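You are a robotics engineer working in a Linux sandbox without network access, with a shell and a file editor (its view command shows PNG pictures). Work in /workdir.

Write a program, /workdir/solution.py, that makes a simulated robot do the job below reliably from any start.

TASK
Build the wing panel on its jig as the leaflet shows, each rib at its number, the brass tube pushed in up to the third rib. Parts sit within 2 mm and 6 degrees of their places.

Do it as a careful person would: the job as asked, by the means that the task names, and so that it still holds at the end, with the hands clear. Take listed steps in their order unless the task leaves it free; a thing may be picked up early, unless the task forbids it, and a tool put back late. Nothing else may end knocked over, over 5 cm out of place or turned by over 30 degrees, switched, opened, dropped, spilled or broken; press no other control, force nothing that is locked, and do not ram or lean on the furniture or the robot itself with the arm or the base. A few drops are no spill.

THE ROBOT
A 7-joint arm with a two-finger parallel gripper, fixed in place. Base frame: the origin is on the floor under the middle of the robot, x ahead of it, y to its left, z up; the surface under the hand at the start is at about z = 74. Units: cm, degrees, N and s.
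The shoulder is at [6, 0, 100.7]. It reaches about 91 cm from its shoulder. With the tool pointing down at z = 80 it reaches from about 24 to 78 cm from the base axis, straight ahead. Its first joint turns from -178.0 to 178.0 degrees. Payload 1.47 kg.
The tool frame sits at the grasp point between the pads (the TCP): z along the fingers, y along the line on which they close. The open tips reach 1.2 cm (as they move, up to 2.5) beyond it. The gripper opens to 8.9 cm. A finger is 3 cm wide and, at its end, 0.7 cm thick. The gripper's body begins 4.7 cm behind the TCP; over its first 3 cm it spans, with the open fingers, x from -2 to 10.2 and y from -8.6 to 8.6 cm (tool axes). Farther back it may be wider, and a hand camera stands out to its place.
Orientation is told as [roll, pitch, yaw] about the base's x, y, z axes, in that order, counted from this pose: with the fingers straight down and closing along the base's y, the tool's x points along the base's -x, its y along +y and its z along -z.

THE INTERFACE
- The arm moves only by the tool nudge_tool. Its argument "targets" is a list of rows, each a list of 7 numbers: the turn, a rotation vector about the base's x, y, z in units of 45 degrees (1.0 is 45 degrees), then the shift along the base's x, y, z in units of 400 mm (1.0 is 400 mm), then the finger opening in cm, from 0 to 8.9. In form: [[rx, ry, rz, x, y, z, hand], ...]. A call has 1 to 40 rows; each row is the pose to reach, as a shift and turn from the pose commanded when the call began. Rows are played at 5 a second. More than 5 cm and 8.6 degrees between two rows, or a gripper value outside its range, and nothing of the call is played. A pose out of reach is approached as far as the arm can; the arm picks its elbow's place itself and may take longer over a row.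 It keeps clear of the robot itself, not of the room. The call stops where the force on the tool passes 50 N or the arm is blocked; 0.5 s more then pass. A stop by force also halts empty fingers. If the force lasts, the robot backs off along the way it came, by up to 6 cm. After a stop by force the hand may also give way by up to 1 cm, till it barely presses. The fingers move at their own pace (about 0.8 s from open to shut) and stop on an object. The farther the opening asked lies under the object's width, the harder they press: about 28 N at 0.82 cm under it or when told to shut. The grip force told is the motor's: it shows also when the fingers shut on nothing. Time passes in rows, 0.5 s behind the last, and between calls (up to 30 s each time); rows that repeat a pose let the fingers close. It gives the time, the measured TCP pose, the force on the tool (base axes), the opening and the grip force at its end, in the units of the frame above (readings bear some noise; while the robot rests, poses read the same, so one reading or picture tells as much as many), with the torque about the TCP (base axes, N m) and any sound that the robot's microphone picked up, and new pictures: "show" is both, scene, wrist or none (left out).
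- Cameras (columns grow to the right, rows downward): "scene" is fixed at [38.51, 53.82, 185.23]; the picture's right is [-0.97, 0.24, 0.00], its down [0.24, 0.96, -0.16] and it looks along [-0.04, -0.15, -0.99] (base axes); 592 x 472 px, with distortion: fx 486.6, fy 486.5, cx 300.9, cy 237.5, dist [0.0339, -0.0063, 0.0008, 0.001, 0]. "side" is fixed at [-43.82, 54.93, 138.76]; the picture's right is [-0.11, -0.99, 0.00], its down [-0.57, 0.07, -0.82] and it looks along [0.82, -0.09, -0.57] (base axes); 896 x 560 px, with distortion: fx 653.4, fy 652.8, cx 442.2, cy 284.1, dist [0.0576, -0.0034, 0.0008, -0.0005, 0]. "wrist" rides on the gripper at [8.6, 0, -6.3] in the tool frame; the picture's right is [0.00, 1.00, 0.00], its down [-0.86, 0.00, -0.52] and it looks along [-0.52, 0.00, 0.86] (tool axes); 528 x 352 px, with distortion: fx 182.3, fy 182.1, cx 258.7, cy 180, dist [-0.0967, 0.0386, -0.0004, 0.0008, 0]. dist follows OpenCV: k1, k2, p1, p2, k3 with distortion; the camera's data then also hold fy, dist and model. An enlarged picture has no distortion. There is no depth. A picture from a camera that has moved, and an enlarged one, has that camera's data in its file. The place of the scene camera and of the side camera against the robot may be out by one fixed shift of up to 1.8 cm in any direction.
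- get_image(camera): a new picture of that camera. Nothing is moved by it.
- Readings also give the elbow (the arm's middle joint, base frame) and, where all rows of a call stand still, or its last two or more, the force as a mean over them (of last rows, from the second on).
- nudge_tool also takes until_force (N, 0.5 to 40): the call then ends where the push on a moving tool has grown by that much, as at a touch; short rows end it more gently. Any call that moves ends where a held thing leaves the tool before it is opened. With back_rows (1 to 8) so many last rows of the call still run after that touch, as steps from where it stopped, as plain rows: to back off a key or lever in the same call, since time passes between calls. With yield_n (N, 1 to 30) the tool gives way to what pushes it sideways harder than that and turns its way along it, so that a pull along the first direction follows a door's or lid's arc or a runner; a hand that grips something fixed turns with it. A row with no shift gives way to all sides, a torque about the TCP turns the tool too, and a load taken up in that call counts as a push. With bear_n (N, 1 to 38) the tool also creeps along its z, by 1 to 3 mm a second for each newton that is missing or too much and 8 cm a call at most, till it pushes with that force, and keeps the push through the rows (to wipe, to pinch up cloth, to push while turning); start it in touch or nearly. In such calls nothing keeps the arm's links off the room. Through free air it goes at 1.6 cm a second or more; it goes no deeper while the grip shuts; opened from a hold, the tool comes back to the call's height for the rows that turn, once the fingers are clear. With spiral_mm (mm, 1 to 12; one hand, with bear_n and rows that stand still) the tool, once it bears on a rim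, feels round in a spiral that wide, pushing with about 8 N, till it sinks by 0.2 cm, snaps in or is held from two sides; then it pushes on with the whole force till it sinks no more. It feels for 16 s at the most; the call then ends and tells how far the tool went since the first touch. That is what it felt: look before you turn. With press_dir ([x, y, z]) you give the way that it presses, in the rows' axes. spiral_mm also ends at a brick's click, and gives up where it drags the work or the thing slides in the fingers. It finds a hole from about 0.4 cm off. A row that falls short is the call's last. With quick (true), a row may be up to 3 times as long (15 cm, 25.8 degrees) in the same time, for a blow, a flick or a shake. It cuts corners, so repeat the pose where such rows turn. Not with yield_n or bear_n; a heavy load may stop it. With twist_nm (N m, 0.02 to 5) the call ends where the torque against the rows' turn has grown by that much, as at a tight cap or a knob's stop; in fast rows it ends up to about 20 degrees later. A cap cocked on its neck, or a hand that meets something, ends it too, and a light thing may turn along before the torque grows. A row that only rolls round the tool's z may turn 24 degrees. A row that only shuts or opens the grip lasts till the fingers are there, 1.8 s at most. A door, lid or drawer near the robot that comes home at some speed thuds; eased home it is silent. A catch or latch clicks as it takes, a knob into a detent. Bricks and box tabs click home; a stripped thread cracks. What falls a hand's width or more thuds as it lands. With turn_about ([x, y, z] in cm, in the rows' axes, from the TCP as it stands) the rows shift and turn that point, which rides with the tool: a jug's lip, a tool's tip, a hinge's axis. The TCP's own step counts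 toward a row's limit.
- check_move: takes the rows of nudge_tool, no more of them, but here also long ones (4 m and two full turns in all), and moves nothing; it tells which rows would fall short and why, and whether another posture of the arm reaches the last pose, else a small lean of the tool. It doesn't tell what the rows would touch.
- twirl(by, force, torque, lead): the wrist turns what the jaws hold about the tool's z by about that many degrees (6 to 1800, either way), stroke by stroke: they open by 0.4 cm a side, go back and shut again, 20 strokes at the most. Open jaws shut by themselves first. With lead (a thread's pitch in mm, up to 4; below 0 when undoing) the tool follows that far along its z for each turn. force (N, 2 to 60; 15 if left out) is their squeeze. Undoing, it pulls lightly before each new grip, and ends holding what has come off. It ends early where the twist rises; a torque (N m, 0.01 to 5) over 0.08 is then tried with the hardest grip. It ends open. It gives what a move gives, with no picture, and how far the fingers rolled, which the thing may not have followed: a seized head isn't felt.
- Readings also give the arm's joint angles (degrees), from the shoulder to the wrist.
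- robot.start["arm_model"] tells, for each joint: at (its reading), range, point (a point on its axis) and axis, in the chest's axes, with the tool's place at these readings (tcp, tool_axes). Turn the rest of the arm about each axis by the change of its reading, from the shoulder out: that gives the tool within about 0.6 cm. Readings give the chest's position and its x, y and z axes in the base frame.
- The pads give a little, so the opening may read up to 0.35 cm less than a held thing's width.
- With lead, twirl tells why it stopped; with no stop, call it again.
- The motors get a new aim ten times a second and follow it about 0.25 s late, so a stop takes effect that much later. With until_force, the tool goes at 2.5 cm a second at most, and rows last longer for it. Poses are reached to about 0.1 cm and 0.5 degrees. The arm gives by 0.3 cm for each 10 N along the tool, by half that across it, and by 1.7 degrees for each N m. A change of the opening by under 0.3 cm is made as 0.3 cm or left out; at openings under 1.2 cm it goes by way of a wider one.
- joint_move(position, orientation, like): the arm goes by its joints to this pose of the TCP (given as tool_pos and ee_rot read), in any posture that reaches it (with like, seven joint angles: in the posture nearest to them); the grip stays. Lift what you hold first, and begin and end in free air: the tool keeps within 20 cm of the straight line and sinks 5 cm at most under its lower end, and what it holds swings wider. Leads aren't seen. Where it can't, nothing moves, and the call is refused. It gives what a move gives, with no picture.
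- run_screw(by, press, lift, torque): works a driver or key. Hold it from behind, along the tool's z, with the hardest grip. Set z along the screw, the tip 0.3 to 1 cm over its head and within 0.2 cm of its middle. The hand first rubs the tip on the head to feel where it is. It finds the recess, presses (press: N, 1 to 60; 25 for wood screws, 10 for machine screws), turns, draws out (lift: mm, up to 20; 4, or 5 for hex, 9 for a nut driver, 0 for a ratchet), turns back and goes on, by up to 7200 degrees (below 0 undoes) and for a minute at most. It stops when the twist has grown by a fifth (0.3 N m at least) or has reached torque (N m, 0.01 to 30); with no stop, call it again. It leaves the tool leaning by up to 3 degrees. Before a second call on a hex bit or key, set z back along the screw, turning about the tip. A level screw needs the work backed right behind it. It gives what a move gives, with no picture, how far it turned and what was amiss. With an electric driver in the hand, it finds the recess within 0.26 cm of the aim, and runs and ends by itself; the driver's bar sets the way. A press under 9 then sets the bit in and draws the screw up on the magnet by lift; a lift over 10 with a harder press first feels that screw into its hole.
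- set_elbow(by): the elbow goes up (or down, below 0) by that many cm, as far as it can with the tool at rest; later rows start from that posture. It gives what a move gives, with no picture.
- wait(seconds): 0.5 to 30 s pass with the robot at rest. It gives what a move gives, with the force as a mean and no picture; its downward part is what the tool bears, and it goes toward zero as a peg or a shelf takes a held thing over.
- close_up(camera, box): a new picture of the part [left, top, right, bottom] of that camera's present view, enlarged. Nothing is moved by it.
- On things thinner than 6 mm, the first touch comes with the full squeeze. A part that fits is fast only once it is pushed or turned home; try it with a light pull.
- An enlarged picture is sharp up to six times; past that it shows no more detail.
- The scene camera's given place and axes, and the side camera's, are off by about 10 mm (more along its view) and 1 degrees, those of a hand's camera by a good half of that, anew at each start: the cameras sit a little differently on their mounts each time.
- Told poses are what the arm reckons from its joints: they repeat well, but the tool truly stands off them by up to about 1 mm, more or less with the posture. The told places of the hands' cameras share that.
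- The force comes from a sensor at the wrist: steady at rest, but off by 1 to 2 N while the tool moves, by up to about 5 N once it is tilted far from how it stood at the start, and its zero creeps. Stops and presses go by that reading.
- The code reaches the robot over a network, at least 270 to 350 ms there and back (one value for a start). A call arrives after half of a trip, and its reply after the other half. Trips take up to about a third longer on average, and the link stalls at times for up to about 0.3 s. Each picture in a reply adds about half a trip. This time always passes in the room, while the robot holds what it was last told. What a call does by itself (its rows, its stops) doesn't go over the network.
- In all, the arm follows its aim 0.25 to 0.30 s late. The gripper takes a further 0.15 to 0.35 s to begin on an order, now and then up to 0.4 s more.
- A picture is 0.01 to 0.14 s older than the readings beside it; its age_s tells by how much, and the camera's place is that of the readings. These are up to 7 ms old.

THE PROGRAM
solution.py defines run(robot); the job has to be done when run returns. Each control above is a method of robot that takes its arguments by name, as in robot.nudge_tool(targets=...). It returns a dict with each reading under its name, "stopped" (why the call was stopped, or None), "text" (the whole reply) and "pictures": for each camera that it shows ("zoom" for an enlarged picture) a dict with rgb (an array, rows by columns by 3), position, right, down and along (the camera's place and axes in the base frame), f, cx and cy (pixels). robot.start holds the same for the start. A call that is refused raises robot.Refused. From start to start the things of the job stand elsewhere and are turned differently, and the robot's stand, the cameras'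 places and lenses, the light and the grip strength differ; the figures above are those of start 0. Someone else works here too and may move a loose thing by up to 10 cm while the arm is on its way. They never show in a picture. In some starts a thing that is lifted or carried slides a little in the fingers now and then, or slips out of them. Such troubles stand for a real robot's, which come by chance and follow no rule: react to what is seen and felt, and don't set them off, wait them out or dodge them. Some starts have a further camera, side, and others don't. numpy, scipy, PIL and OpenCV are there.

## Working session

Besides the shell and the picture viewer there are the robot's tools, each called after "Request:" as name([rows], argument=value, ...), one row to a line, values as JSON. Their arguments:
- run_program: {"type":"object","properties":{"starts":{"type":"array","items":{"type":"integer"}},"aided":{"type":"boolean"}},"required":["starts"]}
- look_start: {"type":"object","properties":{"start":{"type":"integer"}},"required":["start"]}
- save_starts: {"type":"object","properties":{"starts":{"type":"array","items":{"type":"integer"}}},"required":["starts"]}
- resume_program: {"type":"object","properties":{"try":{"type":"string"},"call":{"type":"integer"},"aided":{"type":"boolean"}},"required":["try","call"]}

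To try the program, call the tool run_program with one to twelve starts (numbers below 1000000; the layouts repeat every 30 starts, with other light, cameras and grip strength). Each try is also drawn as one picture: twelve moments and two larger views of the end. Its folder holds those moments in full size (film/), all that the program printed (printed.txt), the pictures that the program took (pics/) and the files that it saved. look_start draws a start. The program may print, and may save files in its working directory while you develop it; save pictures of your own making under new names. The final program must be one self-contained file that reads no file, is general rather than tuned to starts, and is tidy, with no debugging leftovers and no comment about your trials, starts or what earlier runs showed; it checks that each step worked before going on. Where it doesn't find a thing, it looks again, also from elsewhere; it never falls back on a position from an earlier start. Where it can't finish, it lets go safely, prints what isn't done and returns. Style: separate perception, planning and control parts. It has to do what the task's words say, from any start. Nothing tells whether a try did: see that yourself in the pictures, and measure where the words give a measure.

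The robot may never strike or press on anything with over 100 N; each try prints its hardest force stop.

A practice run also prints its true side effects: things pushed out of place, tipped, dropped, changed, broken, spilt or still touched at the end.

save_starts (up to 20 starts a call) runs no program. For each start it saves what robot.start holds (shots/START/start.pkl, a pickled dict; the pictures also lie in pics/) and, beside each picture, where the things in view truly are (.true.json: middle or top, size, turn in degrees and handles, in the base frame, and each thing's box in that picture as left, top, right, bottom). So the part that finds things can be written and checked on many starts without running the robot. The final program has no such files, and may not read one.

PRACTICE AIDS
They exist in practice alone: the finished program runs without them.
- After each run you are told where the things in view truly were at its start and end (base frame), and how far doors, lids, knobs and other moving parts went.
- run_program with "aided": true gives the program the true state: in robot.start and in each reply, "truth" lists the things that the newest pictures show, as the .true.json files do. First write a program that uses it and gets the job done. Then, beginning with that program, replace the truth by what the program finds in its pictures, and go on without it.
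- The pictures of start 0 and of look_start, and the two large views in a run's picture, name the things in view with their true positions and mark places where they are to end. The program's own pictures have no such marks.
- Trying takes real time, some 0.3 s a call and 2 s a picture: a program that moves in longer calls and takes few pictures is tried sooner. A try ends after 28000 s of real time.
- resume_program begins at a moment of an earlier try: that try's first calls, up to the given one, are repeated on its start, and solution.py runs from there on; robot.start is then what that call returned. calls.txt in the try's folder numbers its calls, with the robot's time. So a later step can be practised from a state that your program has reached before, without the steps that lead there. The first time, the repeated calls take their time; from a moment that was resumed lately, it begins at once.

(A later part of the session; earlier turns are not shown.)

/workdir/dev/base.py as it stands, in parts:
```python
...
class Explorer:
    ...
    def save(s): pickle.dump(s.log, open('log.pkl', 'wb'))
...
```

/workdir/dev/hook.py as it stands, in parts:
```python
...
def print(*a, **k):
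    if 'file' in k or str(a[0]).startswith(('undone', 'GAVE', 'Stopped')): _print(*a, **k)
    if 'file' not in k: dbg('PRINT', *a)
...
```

```bash
cd /workdir; cp solution.py dev/solution_032.py; cat src/35_find.py; ls runs/032_start142 runs/032_start142/pics | head -60; head -70 runs/032_start142/calls.txt | cut -c1-160
```

```text
# ======================================================================================
# Perception: finding things
# ======================================================================================

def plane_grid(x0, x1, y0, y1, z, cell):
    x, y = np.meshgrid(np.arange(x0, x1, cell), np.arange(y0, y1, cell))
    return np.dstack([x, y, np.full_like(x, z)])


def is_green(colours):
    red, green, blue = np.moveaxis(colours, -1, 0)
    return (green - red > 0.1 * (green + red + 10)) & (green > 0.95 * blue)


def find_board(views):
    """The board's rough pose in the base frame, from the green of its mat."""
    grid = plane_grid(-70.0, 130.0, -130.0, 130.0, MAT_HEIGHT, 1.0)
    evidence = sum(view.within(grid) * (2.0 * is_green(view.colours(view.project(grid))) - 1) for view in views)
    patch = plane_grid(-55.0, 56.0, -55.0, 56.0, 0.0, 1.0)
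    best_score, best = -np.inf, None
    for yaw in range(-180, 180, 3):
        x, y, _ = np.moveaxis(carry(turn("z", -yaw), patch), -1, 0)
        mat = (np.abs(x) < 45) & (np.abs(y) < 17) & ~((np.abs(x) < 19.5) & (y > -3.5))
        template = np.where(mat, 1.0, -0.7 * ((np.abs(x) < 49) & (np.abs(y) < 21)))
        scores = cv2.filter2D(np.float32(evidence), -1, np.float32(template), borderType=cv2.BORDER_CONSTANT)
        scores[grid @ turn("z", yaw)[:3, 1] < 20] = -np.inf      # the noses point to the robot's side
        cell = np.unravel_index(scores.argmax(), scores.shape)
        if scores[cell] > best_score:
            best_score, best = scores[cell], shift(*grid[cell]) @ turn("z", yaw)
    return best


def find_jig(view, guess):
    """Fits the jig to one picture, from a guess that may be some centimetres off."""
    plate = Shape(JIG.prisms[:1], 0.5)
    fits = [fit_shape([view], plate, guess @ shift(x, y), (1.2, 1.2, 1.0, 1, 1, 2))
            for x, y in ((0, 0), (2.5, 0), (-2.5, 0), (0, 2.5), (0, -2.5))]
    fits = [fit_shape([view], JIG, fit.pose, (0.2, 0.2, 0.2, 0.5, 0.5, 0.5)) for fit in fits]
    return max(fits, key=lambda fit: fit.match)


def calibrate(sightings, mount, level):
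    """The camera's true pose on the tool and the board's correction, from pairs of a view and
    the jig's pose in it. `level` is the correction of the board's height, found by touch."""
    scans = [EdgeScan([view], JIG, jig, (), np.zeros(6)) for view, jig in sightings]
    marks = [scan.marks(np.zeros(scan.count), 0.7) for scan in scans]

    def unpack(values):
        return mount @ motion(values[:6]), motion(np.r_[values[6:8], level, 0, 0, values[8]])

    def misfit(values):
        camera, board = unpack(values)
        return np.concatenate([weights * (scan.offsets(view.camera @ inverse(view.tool @ camera) @ board) - found)
                               for (view, _), scan, (found, weights) in zip(sightings, scans, marks)])

    rough = least_squares(misfit, np.zeros(9))
    return unpack(least_squares(misfit, rough.x, loss="cauchy", f_scale=0.7).x)


def name_ribs(sightings, ribs):
    """Tells by their outlines which rib stands where. `sightings` maps a stand to its views."""
    found = {}
    for x, views in sightings.items():
        fits = [fit_shape(views, rib.shape, shift(x, STAND_LINE, STAND_FLOOR), resting_play(rib), FURNITURE)
                for rib in ribs]
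        fit, rib = max(zip(fits, ribs), key=lambda pair: pair[0].match)
        if fit.match > max(0.55, found[rib].match if rib in found else 0):
            found[rib] = fit
    return {rib: fit.pose for rib, fit in found.items()}


def scan_rack(view):
    """The rods on the rack, as pairs of kind and rough pose."""
    grid = plane_grid(-10.0, 10.0, -16.4, -4.6, RACK_TOP + 0.4, 0.05)
    colours = np.median(view.colours(view.project(grid)), axis=1)
    labels, count = ndimage.label(ndimage.binary_opening(~is_green(colours), np.ones(7)))
    rods = []
    for label in range(1, count + 1):
        red, _, blue = np.median(colours[labels == label], axis=0)
        kind, side = ("spar", 0.6) if red > 1.3 * blue and red > 90 else ("stringer", 0.5)
        rods.append((kind, shift(0, grid[labels == label, 0, 1].mean(), RACK_TOP + side / 2)))
    return rods


def ground_points(view):
    """Where the line of sight through every second pixel of an enlarged picture meets the ground."""
    u, v = np.meshgrid(np.arange(0, view.size[0], 2), np.arange(0, view.size[1], 2))
    rays = np.dstack([(np.dstack([u, v]) - view.centre) / view.focal, np.ones(u.shape)]) @ view.camera[:3, :3].T
    eye = view.camera[:3, 3]
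    hits = [eye + rays * (level - eye[2]) / np.minimum(rays[..., 2:], -0.05) for level in (TABLE_Z, 0.0, JIG_TOP)]
    points, levels = hits[0], np.full(u.shape, TABLE_Z)
    for hit, level in zip(hits[1:], (0.0, JIG_TOP)):
        there = ground_height(hit[..., 0], hit[..., 1]) == level
        points[there], levels[there] = hit[there], level
    return points, levels


def likeness(view, kind, bodies):
    """For every second pixel: 1 where it may show a part of that kind, below 0 where it
    shows something else, and 0 where a known body is in the way."""
    points, levels = ground_points(view)
    free = view.sees(points.reshape(-1, 3), bodies).reshape(levels.shape)
    off_board = (np.abs(points[..., :2]) - BOARD.most[:2]).max(axis=2)
    free &= (np.abs(off_board - 0.4) > 0.8) & (points[..., 0] < BENCH_END) & (points[..., 1] > TABLE.least[1])
    scale = view.focal[0] / 2 / np.median(np.linalg.norm(points - view.camera[:3, 3], axis=2))      # cells in a cm
    free = ndimage.binary_erosion(free, iterations=1 + int(0.1 * scale), border_value=1)
    colours = cv2.GaussianBlur(view.image, (0, 0), 0.8)[::2, ::2]
    red, _, blue = np.moveaxis(colours, -1, 0)
    foreign = (levels == 0) & ~is_green(colours)
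    warmth = np.log((red + 12) / (blue + 12))
    for level in (TABLE_Z, JIG_TOP):
        here = free & (levels == level)
        if here.any():
            change = np.log((colours + 12) / (np.median(colours[here], axis=0) + 12))
            tinted, dark = np.ptp(change, axis=2) > 0.2, change.mean(axis=2) < -0.5
            foreign |= here & (tinted | dark & (level == TABLE_Z or kind == "stringer"))
    if kind == "servo":
        values = np.where(warmth < -0.3, 1.0, 0.2)
    elif kind == "stringer":
        values = np.where((warmth < 0.25) & (colours.max(axis=2) < 130), 1.0, -0.3)
    else:
        values = np.where(warmth > 0.15, 1.0, -0.3)
    values = np.where(foreign, values, np.where((levels == TABLE_Z) & (kind in WOODEN), -0.05, -1.0)) * free
    broad = cv2.morphologyEx(np.uint8(values > 0), cv2.MORPH_OPEN, np.ones((int(4 * scale),) * 2, np.uint8))
    return cv2.GaussianBlur(np.where(broad, -0.3, values), (0, 0), 0.6)


class Silhouettes:
    """Finds rough poses at which a part covers what looks like it in all views."""

    def __init__(self, views, part, bodies):
        self.views, self.part = views, part
        self.maps = [likeness(view, part.kind, bodies) for view in views]
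        self.dice = np.random.default_rng(0)
        shape = part.shape
        self.size, self.middle = shape.most - shape.least, (shape.most + shape.least) / 2
        strewn = shape.least + self.size * self.dice.random((400, 3))
        self.inner = strewn[shape.contains(strewn)][:70] - self.middle

    def votes(self, points):
        """Each view's word on each point."""
        sunk = points[..., 2] < ground_height(points[..., 0], points[..., 1]) - 0.15
        for view, values in zip(self.views, self.maps):
            cells = np.rint(view.project(points) / 2).astype(int)
            inside = ((cells >= 0) & (cells < values.shape[::-1])).all(axis=-1)
            cells[~inside] = 0
            yield np.where(sunk, -1.0, values[cells[..., 1], cells[..., 0]] * inside)

    def agreement(self, frame):
        return np.mean(list(self.votes(carry(frame, self.inner + self.middle))))

    def _scores(self, places, axes):
        points = places[:, None] + self.inner @ axes.transpose(0, 2, 1)
        faces = self.size.min() / self.size
        sights = [unit(view.camera[:3, 3] - places) for view in self.views]
        areas = [np.abs(np.einsum("nij,ni->nj", axes, sight)) @ faces for sight in sights]
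        cover = np.mean([area * votes.mean(axis=1) for area, votes in zip(areas, self.votes(points))], axis=0)
        return cover - 0.01 * places[:, 2]

    def _seeds(self, cells, count):
        """Poses that lay the part's long side through two of the cells, or through one."""
        first, second = cells[self.dice.integers(len(cells), size=(2, count))]
        apart = np.linalg.norm(second - first, axis=1, keepdims=True)
        paired = (apart > 0.15 * self.size.max()) & (apart < self.size.max())
        along = unit(np.where(paired, second - first, self.dice.normal(size=(count, 3)) * (1, 1, 0.3)))
        across = unit(np.cross(along, self.dice.normal(size=(count, 3))))
        axes = np.roll(np.stack([along, across, np.cross(along, across)], axis=2), self.size.argmax(), axis=2)
        slide = along * self.dice.normal(size=(count, 1)) * self.size.max() / 8
        return np.where(paired, (first + second) / 2, first) + slide, axes

    def poses(self, avoided=()):
        """Unlike poses, the best first, away from the avoided places."""
        layers = [plane_grid(-BENCH_END, BENCH_END, -18.5, 24.0, z, 0.3) for z in np.arange(-1.3, 7, 0.4)]
        cells = np.reshape(layers, (-1, 3))
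        cells = cells[self.views[0].within(cells) | self.views[-1].within(cells)]
        values = np.mean(list(self.votes(cells)), axis=0)
        for place in avoided:
            values[np.linalg.norm(cells[:, :2] - place[:2], axis=1) < 3] = 0
        if values.max(initial=0) < 0.25:
            return []
        places, axes = self._seeds(cells[values > 0.65 * values.max()], 6000)
        chosen = np.argsort(-self._scores(places, axes))[:80]
        places, axes = places[chosen], axes[chosen]
        shifts = 0.3 + self.size / 25
        turns = np.minimum(30, 40 / np.sqrt((self.size ** 2).sum() - self.size ** 2))
        for scale in np.geomspace(1.5, 0.12, 14):
            steps = self.dice.normal(size=(len(places), 30, 6)) * np.r_[shifts, turns] * scale
            steps[:, 0] = 0
            places = (places[:, None] + steps[..., :3] @ axes.transpose(0, 2, 1)).reshape(-1, 3)
            spins = Rotation.from_rotvec(steps[..., 3:].reshape(-1, 3), degrees=True)
            axes = np.repeat(axes, 30, axis=0) @ spins.as_matrix()
            scores = self._scores(places, axes)
            chosen = scores.reshape(-1, 30).argmax(axis=1) + np.arange(0, len(places), 30)
            places, axes, scores = places[chosen], axes[chosen], scores[chosen]
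        found = []
        for k in np.argsort(-scores):
            frame = nearest_twin(self.part, pose(places[k], axes[k]) @ shift(*-self.middle))
            is_new = all(np.abs(carry(frame - other, self.part.shape.corners)).max() > 0.7 for other in found)
            if is_new and scores[k] > 0.08:
                found.append(frame)
        return found


def slope_maps(view, border):
    """For eight directions, how near every second pixel lies to a colour step across that direction."""
    smooth = cv2.GaussianBlur(view.image, (0, 0), 1.0)
    across, down = (cv2.Sobel(smooth, cv2.CV_32F, *order, scale=1 / 8) for order in ((1, 0), (0, 1)))
    whole = (across ** 2 + down ** 2).mean(axis=2)
    maps = []
    for angle in np.arange(8) * np.pi / 8:
        power = ((np.cos(angle) * across + np.sin(angle) * down) ** 2).mean(axis=2)
        edge = (power / (whole + EdgeScan.FAINT ** 2)) ** 3
        maps.append(np.pad(cv2.GaussianBlur(edge.astype(np.float32), (0, 0), 2.5)[::2, ::2], border))
    return np.array(maps)


def slide_outline(view, maps, shape, guess, reach):
    """Slides a small shape's edges over the picture, by up to `reach` cells of its slope maps.
    Returns the best score, and where the shape's origin then is."""
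    eye = carry(inverse(guess), view.camera[:3, 3])
    chosen = np.flatnonzero(np.any(shape.outline(eye), axis=0))
    chosen = chosen[::1 + len(chosen) // 160]
    points = shape.points[chosen]
    chosen = chosen[~shape.hides(points + 0.03 * unit(eye - points), eye)]
    pixels = view.project(carry(guess, shape.points[chosen]))
    along = view.project(carry(guess, shape.points[chosen] + shape.strides[chosen])) - pixels
    sector = np.rint(np.arctan2(-along[:, 0], along[:, 1]) * 8 / np.pi).astype(int) % 8
    u, v = np.rint(np.clip(pixels, 0, view.size - 2) / 2).astype(int).T + reach
    down, across = np.mgrid[-reach:reach:2, -reach:reach:2].reshape(2, -1)
    cells = np.ravel_multi_index((sector, v, u), maps.shape) + (down * maps.shape[2] + across)[:, None]
    scores = maps.ravel()[cells].mean(axis=1)
    best = scores.argmax()
    depth = carry(inverse(view.camera), guess[:3, 3])[2]
    return scores[best], guess[:3, 3] + view.camera[:3, :2] @ (across[best], down[best]) * 2 * depth / view.focal[0]


def best_turning(views, shape, place, turnings, bodies, reach=50):
    """The best fit of a small shape that lies near the place, turned about as one of the turnings."""
    maps = [slope_maps(view, reach) for view in views]
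    ranked = []
    for axes in turnings:
        resting = ground_height(*place[:2]) - carry(axes, shape.points)[:, 2].min()
        guess = shift(*place[:2], resting if place[2] < resting + 1.6 else place[2]) @ axes
        scores, points = zip(*(slide_outline(view, slopes, shape, guess, reach) for view, slopes in zip(views, maps)))
        ranked.append((sum(scores), shift(*crossing(views, points, np.square(scores) + 1e-6)) @ axes))
    ranked.sort(key=lambda pair: -pair[0])
    spread = np.array((0.2, 0.2, 0.2, 7, 7, 7))
    fits = [fit_apart(views, shape, guess, spread, bodies) for _, guess in ranked[:10]]
    best = max(fits, key=lambda fit: (fit.match - 0.3) * np.sqrt(fit.count))
    return fit_apart(views, shape, best.pose, spread / 2, bodies)


def turnings(part, leaning):
    """The ways in which a small part can lie: on one of its sides, or else leaning."""
    leans = [turn("x", angle) for angle in (-36, -18, 18, 36)]
    leans += [turn("y", angle) for angle in (-72, -54, -36, -18, 18, 36, 54, 72)]
    yaws = np.arange(0, 360 if part.kind == "servo" else 180, 10)
    return [turn("z", yaw) @ lean @ turn("x", roll)
            for yaw in yaws for lean in (leans if leaning else [np.eye(4)]) for roll in (0, 90, -90, 180)]


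def resting_play(part):
    """How far a part may be from where it is kept or was laid down."""
    plays = {"rib": (0.08, 0.6, 0.05, 0.3, 0.3, 0.3), "tube": (0.6, 0.1, 0.04, 0, 0.2, 0.5)}
    return plays.get(part.kind, (0.4, 0.15, 0.04, 0, 0.1, 0.7) if part.kind in RODS else (0.3, 0.3, 0.1, 1, 1, 5))


def locate(views, part, guess, bodies):
    """A part's pose in close views of where it is thought to be, or None."""
    silhouettes = Silhouettes(views, part, bodies)

    def worth(fit):
        return fit.match + 0.4 * silhouettes.agreement(fit.pose)

    def fits():
        near = fit_part(views, part, guess, resting_play(part), bodies)
        if part.kind in SMALL:          # these look much the same upside down, so all turnings are tried
            place = [*silhouettes.poses(), guess][0][:3, 3]
            for leaning in (False, True):
                yield max(near, best_turning(views, part.shape, place, turnings(part, leaning), bodies), key=worth)
            return
        yield near
        spread = np.r_[0.3, 0.3, 0.3, np.minimum(10, 20 / lever_arms(part.shape))]
        spread[3] *= part.kind == "rib"
        tries = [fit_shape(views, part.shape, frame, spread, bodies, chains=12) for frame in silhouettes.poses()[:14]]
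        if tries:
            yield fit_part(views, part, max(tries, key=worth).pose, spread / 2, bodies)

    best = Fit(guess)
    for fit in fits():
        best = max(best, fit, key=worth)
        if best.match > 0.55 and worth(best) > 0.8:
            break
    return grounded(part, nearest_twin(part, best.pose)) if best.match > 0.4 and worth(best) > 0.6 else None


def grounded(part, frame):
    """The pose raised out of the furniture, if it dips into it a little."""
    frames = [shift(z=height) @ frame for height in np.arange(0, 0.4, 0.05)]
    return next((frame for frame in frames if clearance([(part.shape, frame)], FURNITURE, 0.1) > -0.06), frames[0])


class Eye:
    """Takes the hand camera's pictures and places them in the board's frame."""

    def __init__(self, robot, arm):
        self.robot, self.arm = robot, arm
        self.lens = View(robot.start["pictures"]["wrist"])
        self.told_mount = inverse(arm.home) @ self.lens.told
        self.mount = self.told_mount

    def place(self, view):
        view.tool = inverse(self.arm.board) @ view.told @ inverse(self.told_mount)
        view.camera = view.tool @ self.mount
        view.screens = finger_bodies(inverse(self.mount), self.arm.width + 0.2) + [(PALM, inverse(self.mount))]
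        return view

    def wide(self):
        return self.place(View(self.robot.get_image(camera="wrist")["pictures"]["wrist"]))

    def close(self, points, margin=0.8):
        """An enlarged picture of the points."""
        self.lens.camera = self.arm.tool @ self.mount
        points = np.atleast_2d(points)
        points = np.vstack([points + margin * side * axis for axis in np.eye(3) for side in (-1, 1)])
        pixels = self.lens.project(points[self.lens.within(points, 0)])
        if not len(pixels):
            return self.wide()
        middle = (pixels.min(axis=0) + pixels.max(axis=0)) / 2
        half = self.lens.size / 2 * np.clip((np.ptp(pixels, axis=0) / self.lens.size).max(), 1 / 6, 1)
        middle = np.clip(middle, half, self.lens.size - half)
        box = [int(round(value)) for value in (*(middle - half), *(middle + half))]
        return self.place(View(self.robot.close_up(camera="wrist", box=box)["pictures"]["zoom"]))


runs/032_start142:
calls.txt
film
film.png
pics
printed.txt
solution.py

runs/032_start142/pics:
000_scene.json
000_scene.png
000_side.json
000_side.png
000_wrist.json
000_wrist.png
003_wrist.json
003_wrist.png
006_wrist.json
006_wrist.png
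008_wrist.json
008_wrist.png
011_wrist.json
011_wrist.png
014_wrist.json
014_wrist.png
017_wrist.json
017_wrist.png
020_wrist.json
020_wrist.png
030_wrist.json
030_wrist.png
031_zoom.json
031_zoom.png
032_zoom.json
032_zoom.png
035_zoom.json
035_zoom.png
037_zoom.json
037_zoom.png
040_zoom.json
040_zoom.png
042_zoom.json
042_zoom.png
045_zoom.json
045_zoom.png
048_zoom.json
048_zoom.png
050_zoom.json
050_zoom.png
053_zoom.json
053_zoom.png
057_zoom.json
057_zoom.png
060_zoom.json
060_zoom.png
062_zoom.json
062_zoom.png
066_zoom.json
066_zoom.png
068_zoom.json
1 5.2 s nudge_tool
2 5.6 s get_image
3 11.3 s nudge_tool
4 11.6 s get_image
5 16.0 s nudge_tool
6 16.4 s get_image
7 20.9 s nudge_tool
8 21.4 s get_image
9 25.8 s nudge_tool
10 26.1 s get_image
11 30.7 s nudge_tool
12 31.1 s get_image
13 36.1 s nudge_tool
14 36.4 s get_image
15 40.2 s nudge_tool
16 42.7 s nudge_tool
17 45.1 s nudge_tool
18 51.4 s nudge_tool
19 53.3 s nudge_tool
20 56.7 s nudge_tool
21 57.0 s get_image
22 57.6 s close_up
23 58.1 s close_up
24 62.6 s nudge_tool
25 63.0 s close_up
26 67.3 s nudge_tool
27 67.6 s close_up
28 69.5 s nudge_tool
29 69.8 s close_up
30 74.4 s nudge_tool
31 74.8 s close_up
32 77.0 s nudge_tool
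33 77.3 s close_up
34 86.7 s nudge_tool
35 87.1 s close_up
36 91.3 s nudge_tool
37 91.6 s close_up
38 95.9 s nudge_tool
39 96.2 s close_up
40 104.2 s nudge_tool
41 105.8 s nudge_tool
42 106.2 s close_up
43 110.4 s nudge_tool
44 110.7 s close_up
45 114.5 s nudge_tool
46 114.9 s close_up
47 133.1 s nudge_tool
48 134.7 s nudge_tool
49 135.1 s close_up
50 139.3 s nudge_tool
51 139.7 s close_up
52 143.5 s nudge_tool
53 143.9 s close_up
54 156.1 s nudge_tool
55 157.8 s nudge_tool
56 158.2 s close_up
57 162.4 s nudge_tool
58 162.8 s close_up
59 167.0 s nudge_tool
60 167.3 s close_up
61 174.2 s nudge_tool
62 174.6 s close_up
63 178.9 s nudge_tool
64 179.2 s close_up
65 183.4 s nudge_tool
66 183.8 s close_up
67 188.0 s nudge_tool
68 188.3 s close_up
69 192.2 s nudge_tool
70 192.5 s close_up
```

View /workdir/runs/032_start142/film.png

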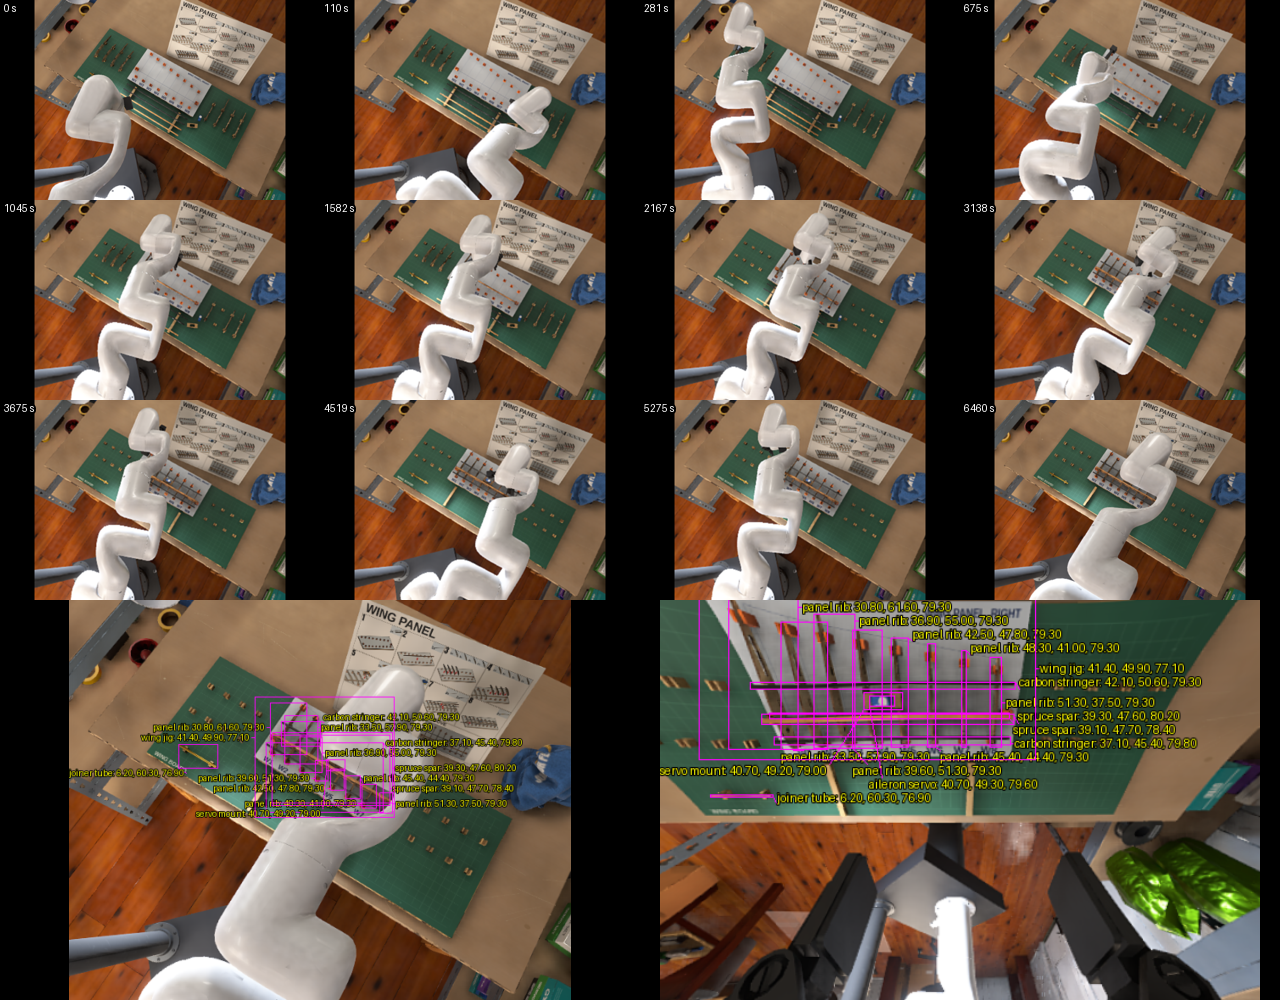

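```bash
cd /workdir; cat dev/mont.py; cat dev/hook.py | head -120; cat runs/032_start142/pics/037_zoom.json | head -c 900; python3 - <<'EOF'
from PIL import Image
ims=[Image.open(f'/workdir/runs/032_start142/pics/{k}_zoom.png') for k in ('037','040','042','045')]
print([i.size for i in ims])
w,h=ims[0].size
m=Image.new('RGB',(2*w,2*h))
for k,i in enumerate(ims): m.paste(i,((k%2)*w,(k//2)*h))
m.save('/workdir/v/m.png')
EOF
```

```text
import sys
from PIL import Image
def mont(files, out, cols=2, scale=1.0):
    ims=[Image.open(f).convert('RGB') if isinstance(f,str) else Image.fromarray(f) for f in files]
    if scale!=1: ims=[i.resize((int(i.width*scale),int(i.height*scale)),Image.LANCZOS) for i in ims]
    W=max(i.width for i in ims);H=max(i.height for i in ims)
    rows=(len(ims)+cols-1)//cols
    M=Image.new('RGB',(W*cols,H*rows))
    for k,i in enumerate(ims): M.paste(i,((k%cols)*W,(k//cols)*H))
    M.save(out)
if __name__=='__main__':
    mont(sys.argv[3:], 'v/m.png', int(sys.argv[1]), float(sys.argv[2]))

# ---------------- development harness (not part of the final program)
import pickle as _pk, os as _os, sys as _sys, time as _time
np.set_printoptions(suppress=True, linewidth=220, precision=2)
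_seen = []
def watch(truth):
    if _job is None or _job.pilot.planner.shoulder is None: return
    for t in truth:
        if not all(k in t for k in ('size', 'tilt', 'centre')) or t['name'] in ('wing board',): continue
        c = np.array(t['centre'], float); L = round(max(t['size']), 1)
        same = [o for o in _seen if o['name'] == t['name'] and abs(o['L'] - L) < .35]
        o = min(same, key=lambda o: np.linalg.norm(o['c'] - c), default=None)
        if o is None or (len(same) < 2 and ('spar' in t['name'] or 'stringer' in t['name']) and np.linalg.norm(o['c'] - c) > 1.5 and sum(x['name'] == t['name'] for x in truth) > 1):
            _seen.append(dict(name=t['name'], L=L, c=c, tilt=t['tilt'])); continue
        d = np.linalg.norm(o['c'] - c)
        if d > .135 or abs(o['tilt'] - t['tilt']) >= 2:
            B = inverse(_job.pilot.arm.board)
            if not _job.pilot.held or (d < 1.0 and _job.pilot.held.kind != 'tube') or (t['name'] != 'joiner tube' and _job.pilot.held.kind == 'tube'): dbg('  WATCH', t['name'], L, carry(B, o['c']).round(2), '->', carry(B, c).round(2), 'tilt', o['tilt'], '->', t['tilt'])
            o.update(c=c, tilt=t['tilt'])
_job = None
class Spy:
    def __init__(s, robot, n=0):
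        s._r = robot; s.start = robot.start; s.Refused = robot.Refused; s.n = n; s.clock = 0; s.last = None; s.truth = None
    def __getattr__(s, name):
        f = getattr(s._r, name)
        def call(**kw):
            s.n += 1; r = f(**kw); s.clock = r.get('clock', s.clock)
            if 'tool_pos' in r: s.last = {k: v for k, v in r.items() if k != 'pictures'}
            if r.get('truth'): s.truth = r['truth']; watch(r['truth'])
            for l in r['text'].split('\n'):
                if ('stopped' in l and 'as much as was asked' not in l) or 'sound' in l or 'heard' in l or ('reach' in l and 'every row' not in l) or 'fall short' in l or 'lean' in l or 'touch' in l or 'struck' in l: dbg('  !!', l[:200])
            return r
        return call
_log = open('debug.txt', 'w'); _spy = None; _fits = []
def dbg(*a): print(f'[{_spy.n if _spy else 0}]', *a, file=_log, flush=True)
_print = print
def print(*a, **k):
    if 'file' in k or str(a[0]).startswith(('undone', 'GAVE', 'Stopped')): _print(*a, **k)
    if 'file' not in k: dbg('PRINT', *a)
def _pv(v):
    if not hasattr(v, 'vid'):
        _pv.k = getattr(_pv, 'k', 0) + 1; v.vid = _pv.k
        _os.makedirs('views', exist_ok=True); cv2.imwrite(f'views/{v.vid}.png', v.image.astype(np.uint8), [cv2.IMWRITE_PNG_COMPRESSION, 1])
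    d = {k: x for k, x in v.__dict__.items() if k not in ('image', 'screens')}
    d['screens'] = [(_sn(s), f) for s, f in v.screens]
    return d
_names = {}
def _sn(s):
    for k, x in globals().items():
        if x is s: return k
    return _names.get(id(s), '?')
_fit0 = fit_shape; _quiet = 0
def fit_shape(views, shape, guess, spread, bodies=(), **kw):
    f = _fit0(views, shape, guess, spread, bodies, **kw); fr = _sys._getframe(1); who = fr.f_code.co_name
    if who == '<genexpr>': who = fr.f_back.f_code.co_name
    if who in ('fit_widening', 'fit_ends'): who = who[4:8] + '/' + fr.f_back.f_back.f_code.co_name
    if not _quiet and who not in ('find_jig', 'name_ribs', 'best_pose', 'fit_apart', '<listcomp>', 'max'):
        _fits.append(dict(who=who, views=[_pv(v) for v in views], shape=_sn(shape), guess=guess, spread=spread, bodies=[(_sn(s), x) for s, x in bodies], pose=f.pose))
        dbg(f'  fit#{len(_fits)-1}', who, _sn(shape), 'd', step_of(inverse(guess) @ f.pose), 'm', round(f.match, 2), f.count)
    return f
_lo0 = locate
def locate(views, part, guess, bodies):
    global _quiet
    t = _time.process_time(); _quiet += 1
    try: f = _lo0(views, part, guess, bodies)
    finally: _quiet -= 1
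    _fits.append(dict(who='locate', views=[_pv(v) for v in views], shape=_sn(part.shape), part=part.name, guess=guess, spread=None, bodies=[(_sn(s), x) for s, x in bodies], pose=guess if f is None else f))
    dbg(f'  fit#{len(_fits)-1} locate', part.name, 'guess', step_of(guess).round(1), '->', None if f is None else step_of(f).round(1), 't', round(_time.process_time() - t, 1)); return f
_si0 = Silhouettes.__init__
def _si(s, views, part, bodies):
    if not _quiet:
        _fits.append(dict(who='search', views=[_pv(v) for v in views], part=part.name, bodies=[(_sn(x), y) for x, y in bodies])); dbg(f'  fit#{len(_fits)-1} search', part.name)
    _si0(s, views, part, bodies)
Silhouettes.__init__ = _si
_fo0 = Arm.follow
def _follow(s, poses, stride=4.0, guard=None, rest=1, **kw):
    r = _fo0(s, poses, stride, guard, rest, **kw)
    if (guard and not r) or np.abs(s.force).max() > 3: dbg('  move', 'ok' if r else 'TOUCH', 'at', s.tool[:3, 3], 'togo', poses[-1][:3, 3] - s.tool[:3, 3], 'f', s.force.round(1), 'w', s.width)
    return r
Arm.follow = _follow
_co0 = Fitter.carry_out
def _carry_out(s, m):
    t = m.grasp.tool(m.part.pose)
    dbg('MOVE', m.part.name, m.action if m.action == 'seat' else f'{m.action} to {step_of(m.target).round(1)}', 'from', step_of(m.part.pose).round(1), 'grip', m.grasp.grip[:3, 3].round(1), 'hd', round(split_heading(t)[0]), 'tilt', split_heading(t)[1].round(), 'op', round(m.opening, 1))
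    return _co0(s, m)
Fitter.carry_out = _carry_out
_in0 = Job.advance
def _advance(s, part):
    checkpoint(s, f'{s.parts.index(part)}_{s.steps[part]}'); dbg('==', part.name, 'step', s.steps[part], 'clock', _spy.clock, 'cpu', round(_time.process_time()), 'joints', np.round(s.pilot.arm.joints)); _in0(s, part)
Job.advance = _advance
_su0 = Scout.survey
def _survey(s):
    checkpoint(_job, 'cal'); _su0(s); show_state(_job)
Scout.survey = _survey
def checkpoint(job, tag):
    a = job.pilot.arm; p = job.pilot
    _pk.dump(dict(n=_spy.n, start={k: v for k, v in _spy.start.items()} if tag == 'cal' or not _os.path.exists('cp_cal.pkl') else 'cp_cal', board=a.board, aim=a._aim, opening=a.opening, mount=p.eye.mount, last=_spy.last,
                  parts=[(x.pose, x.trace, x.done) for x in job.parts], held=job.parts.index(p.held) if p.held else None, hold=p.hold, shaken=job.shaken, biases=job.fitter.biases), open(f'cp_{tag}.pkl', 'wb'))
    _pk.dump(_fits, open('fits.pkl', 'wb'))
    with open('cps.txt', 'a') as f: f.write(f'{tag} {_spy.n}\n')
def make_job(robot, cp=None):
    global _spy, _job
    _spy = Spy(robot)
    if cp:
        d = _pk.load(open('/workdir/runs/' + cp + '.pkl', 'rb')); _spy.n = d['n']
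        _spy.start = _pk.load(open('/workdir/runs/' + cp.split('/')[0] + '/cp_cal.pkl', 'rb'))['start'] if d['start'] == 'cp_cal' else d['start']
    job = _job = Job(_spy); p = job.pilot
    for x in job.parts: _names.setdefault(id(x.shape), x.name)
    if cp:
        p.set_board(d['board']); p.arm._aim = d['aim']; p.arm.opening = d['opening']; p.eye.mount = d['mount']
        p.arm._read(d['last']); _spy.last = d['last']
        for x, v in zip(job.parts, d['parts']): x.pose, x.trace, x.done = v
        job.shaken, job.fitter.biases = d['shaken'], d['biases']
        if d['held'] is not None: p.held, p.hold = job.parts[d['held']], d['hold']
    return job
def show_state(job):
    p = job.pilot
    dbg('board', step_of(p.arm.board), 'mount', step_of(inverse(p.eye.told_mount) @ p.eye.mount), 'shoulder', p.planner.shoulder)
    dbg('   ', *[f'{x.name}: {None if x.pose is None else step_of(x.pose).round(1)[:6 if x.kind in SMALL else 2]};' for x in job.parts])
def guarded(job, f):
{"position": [17.28, 73.85, 96.56], "right": [0.7058, 0.7084, -0.0005], "down": [0.6802, -0.6775, 0.2799], "along": [0.198, -0.1979, -0.96], "f": 470.9, "cx": 264.9, "cy": 178.3, "age_s": 0.019}[(528, 354), (528, 354), (528, 354), (528, 354)]
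```

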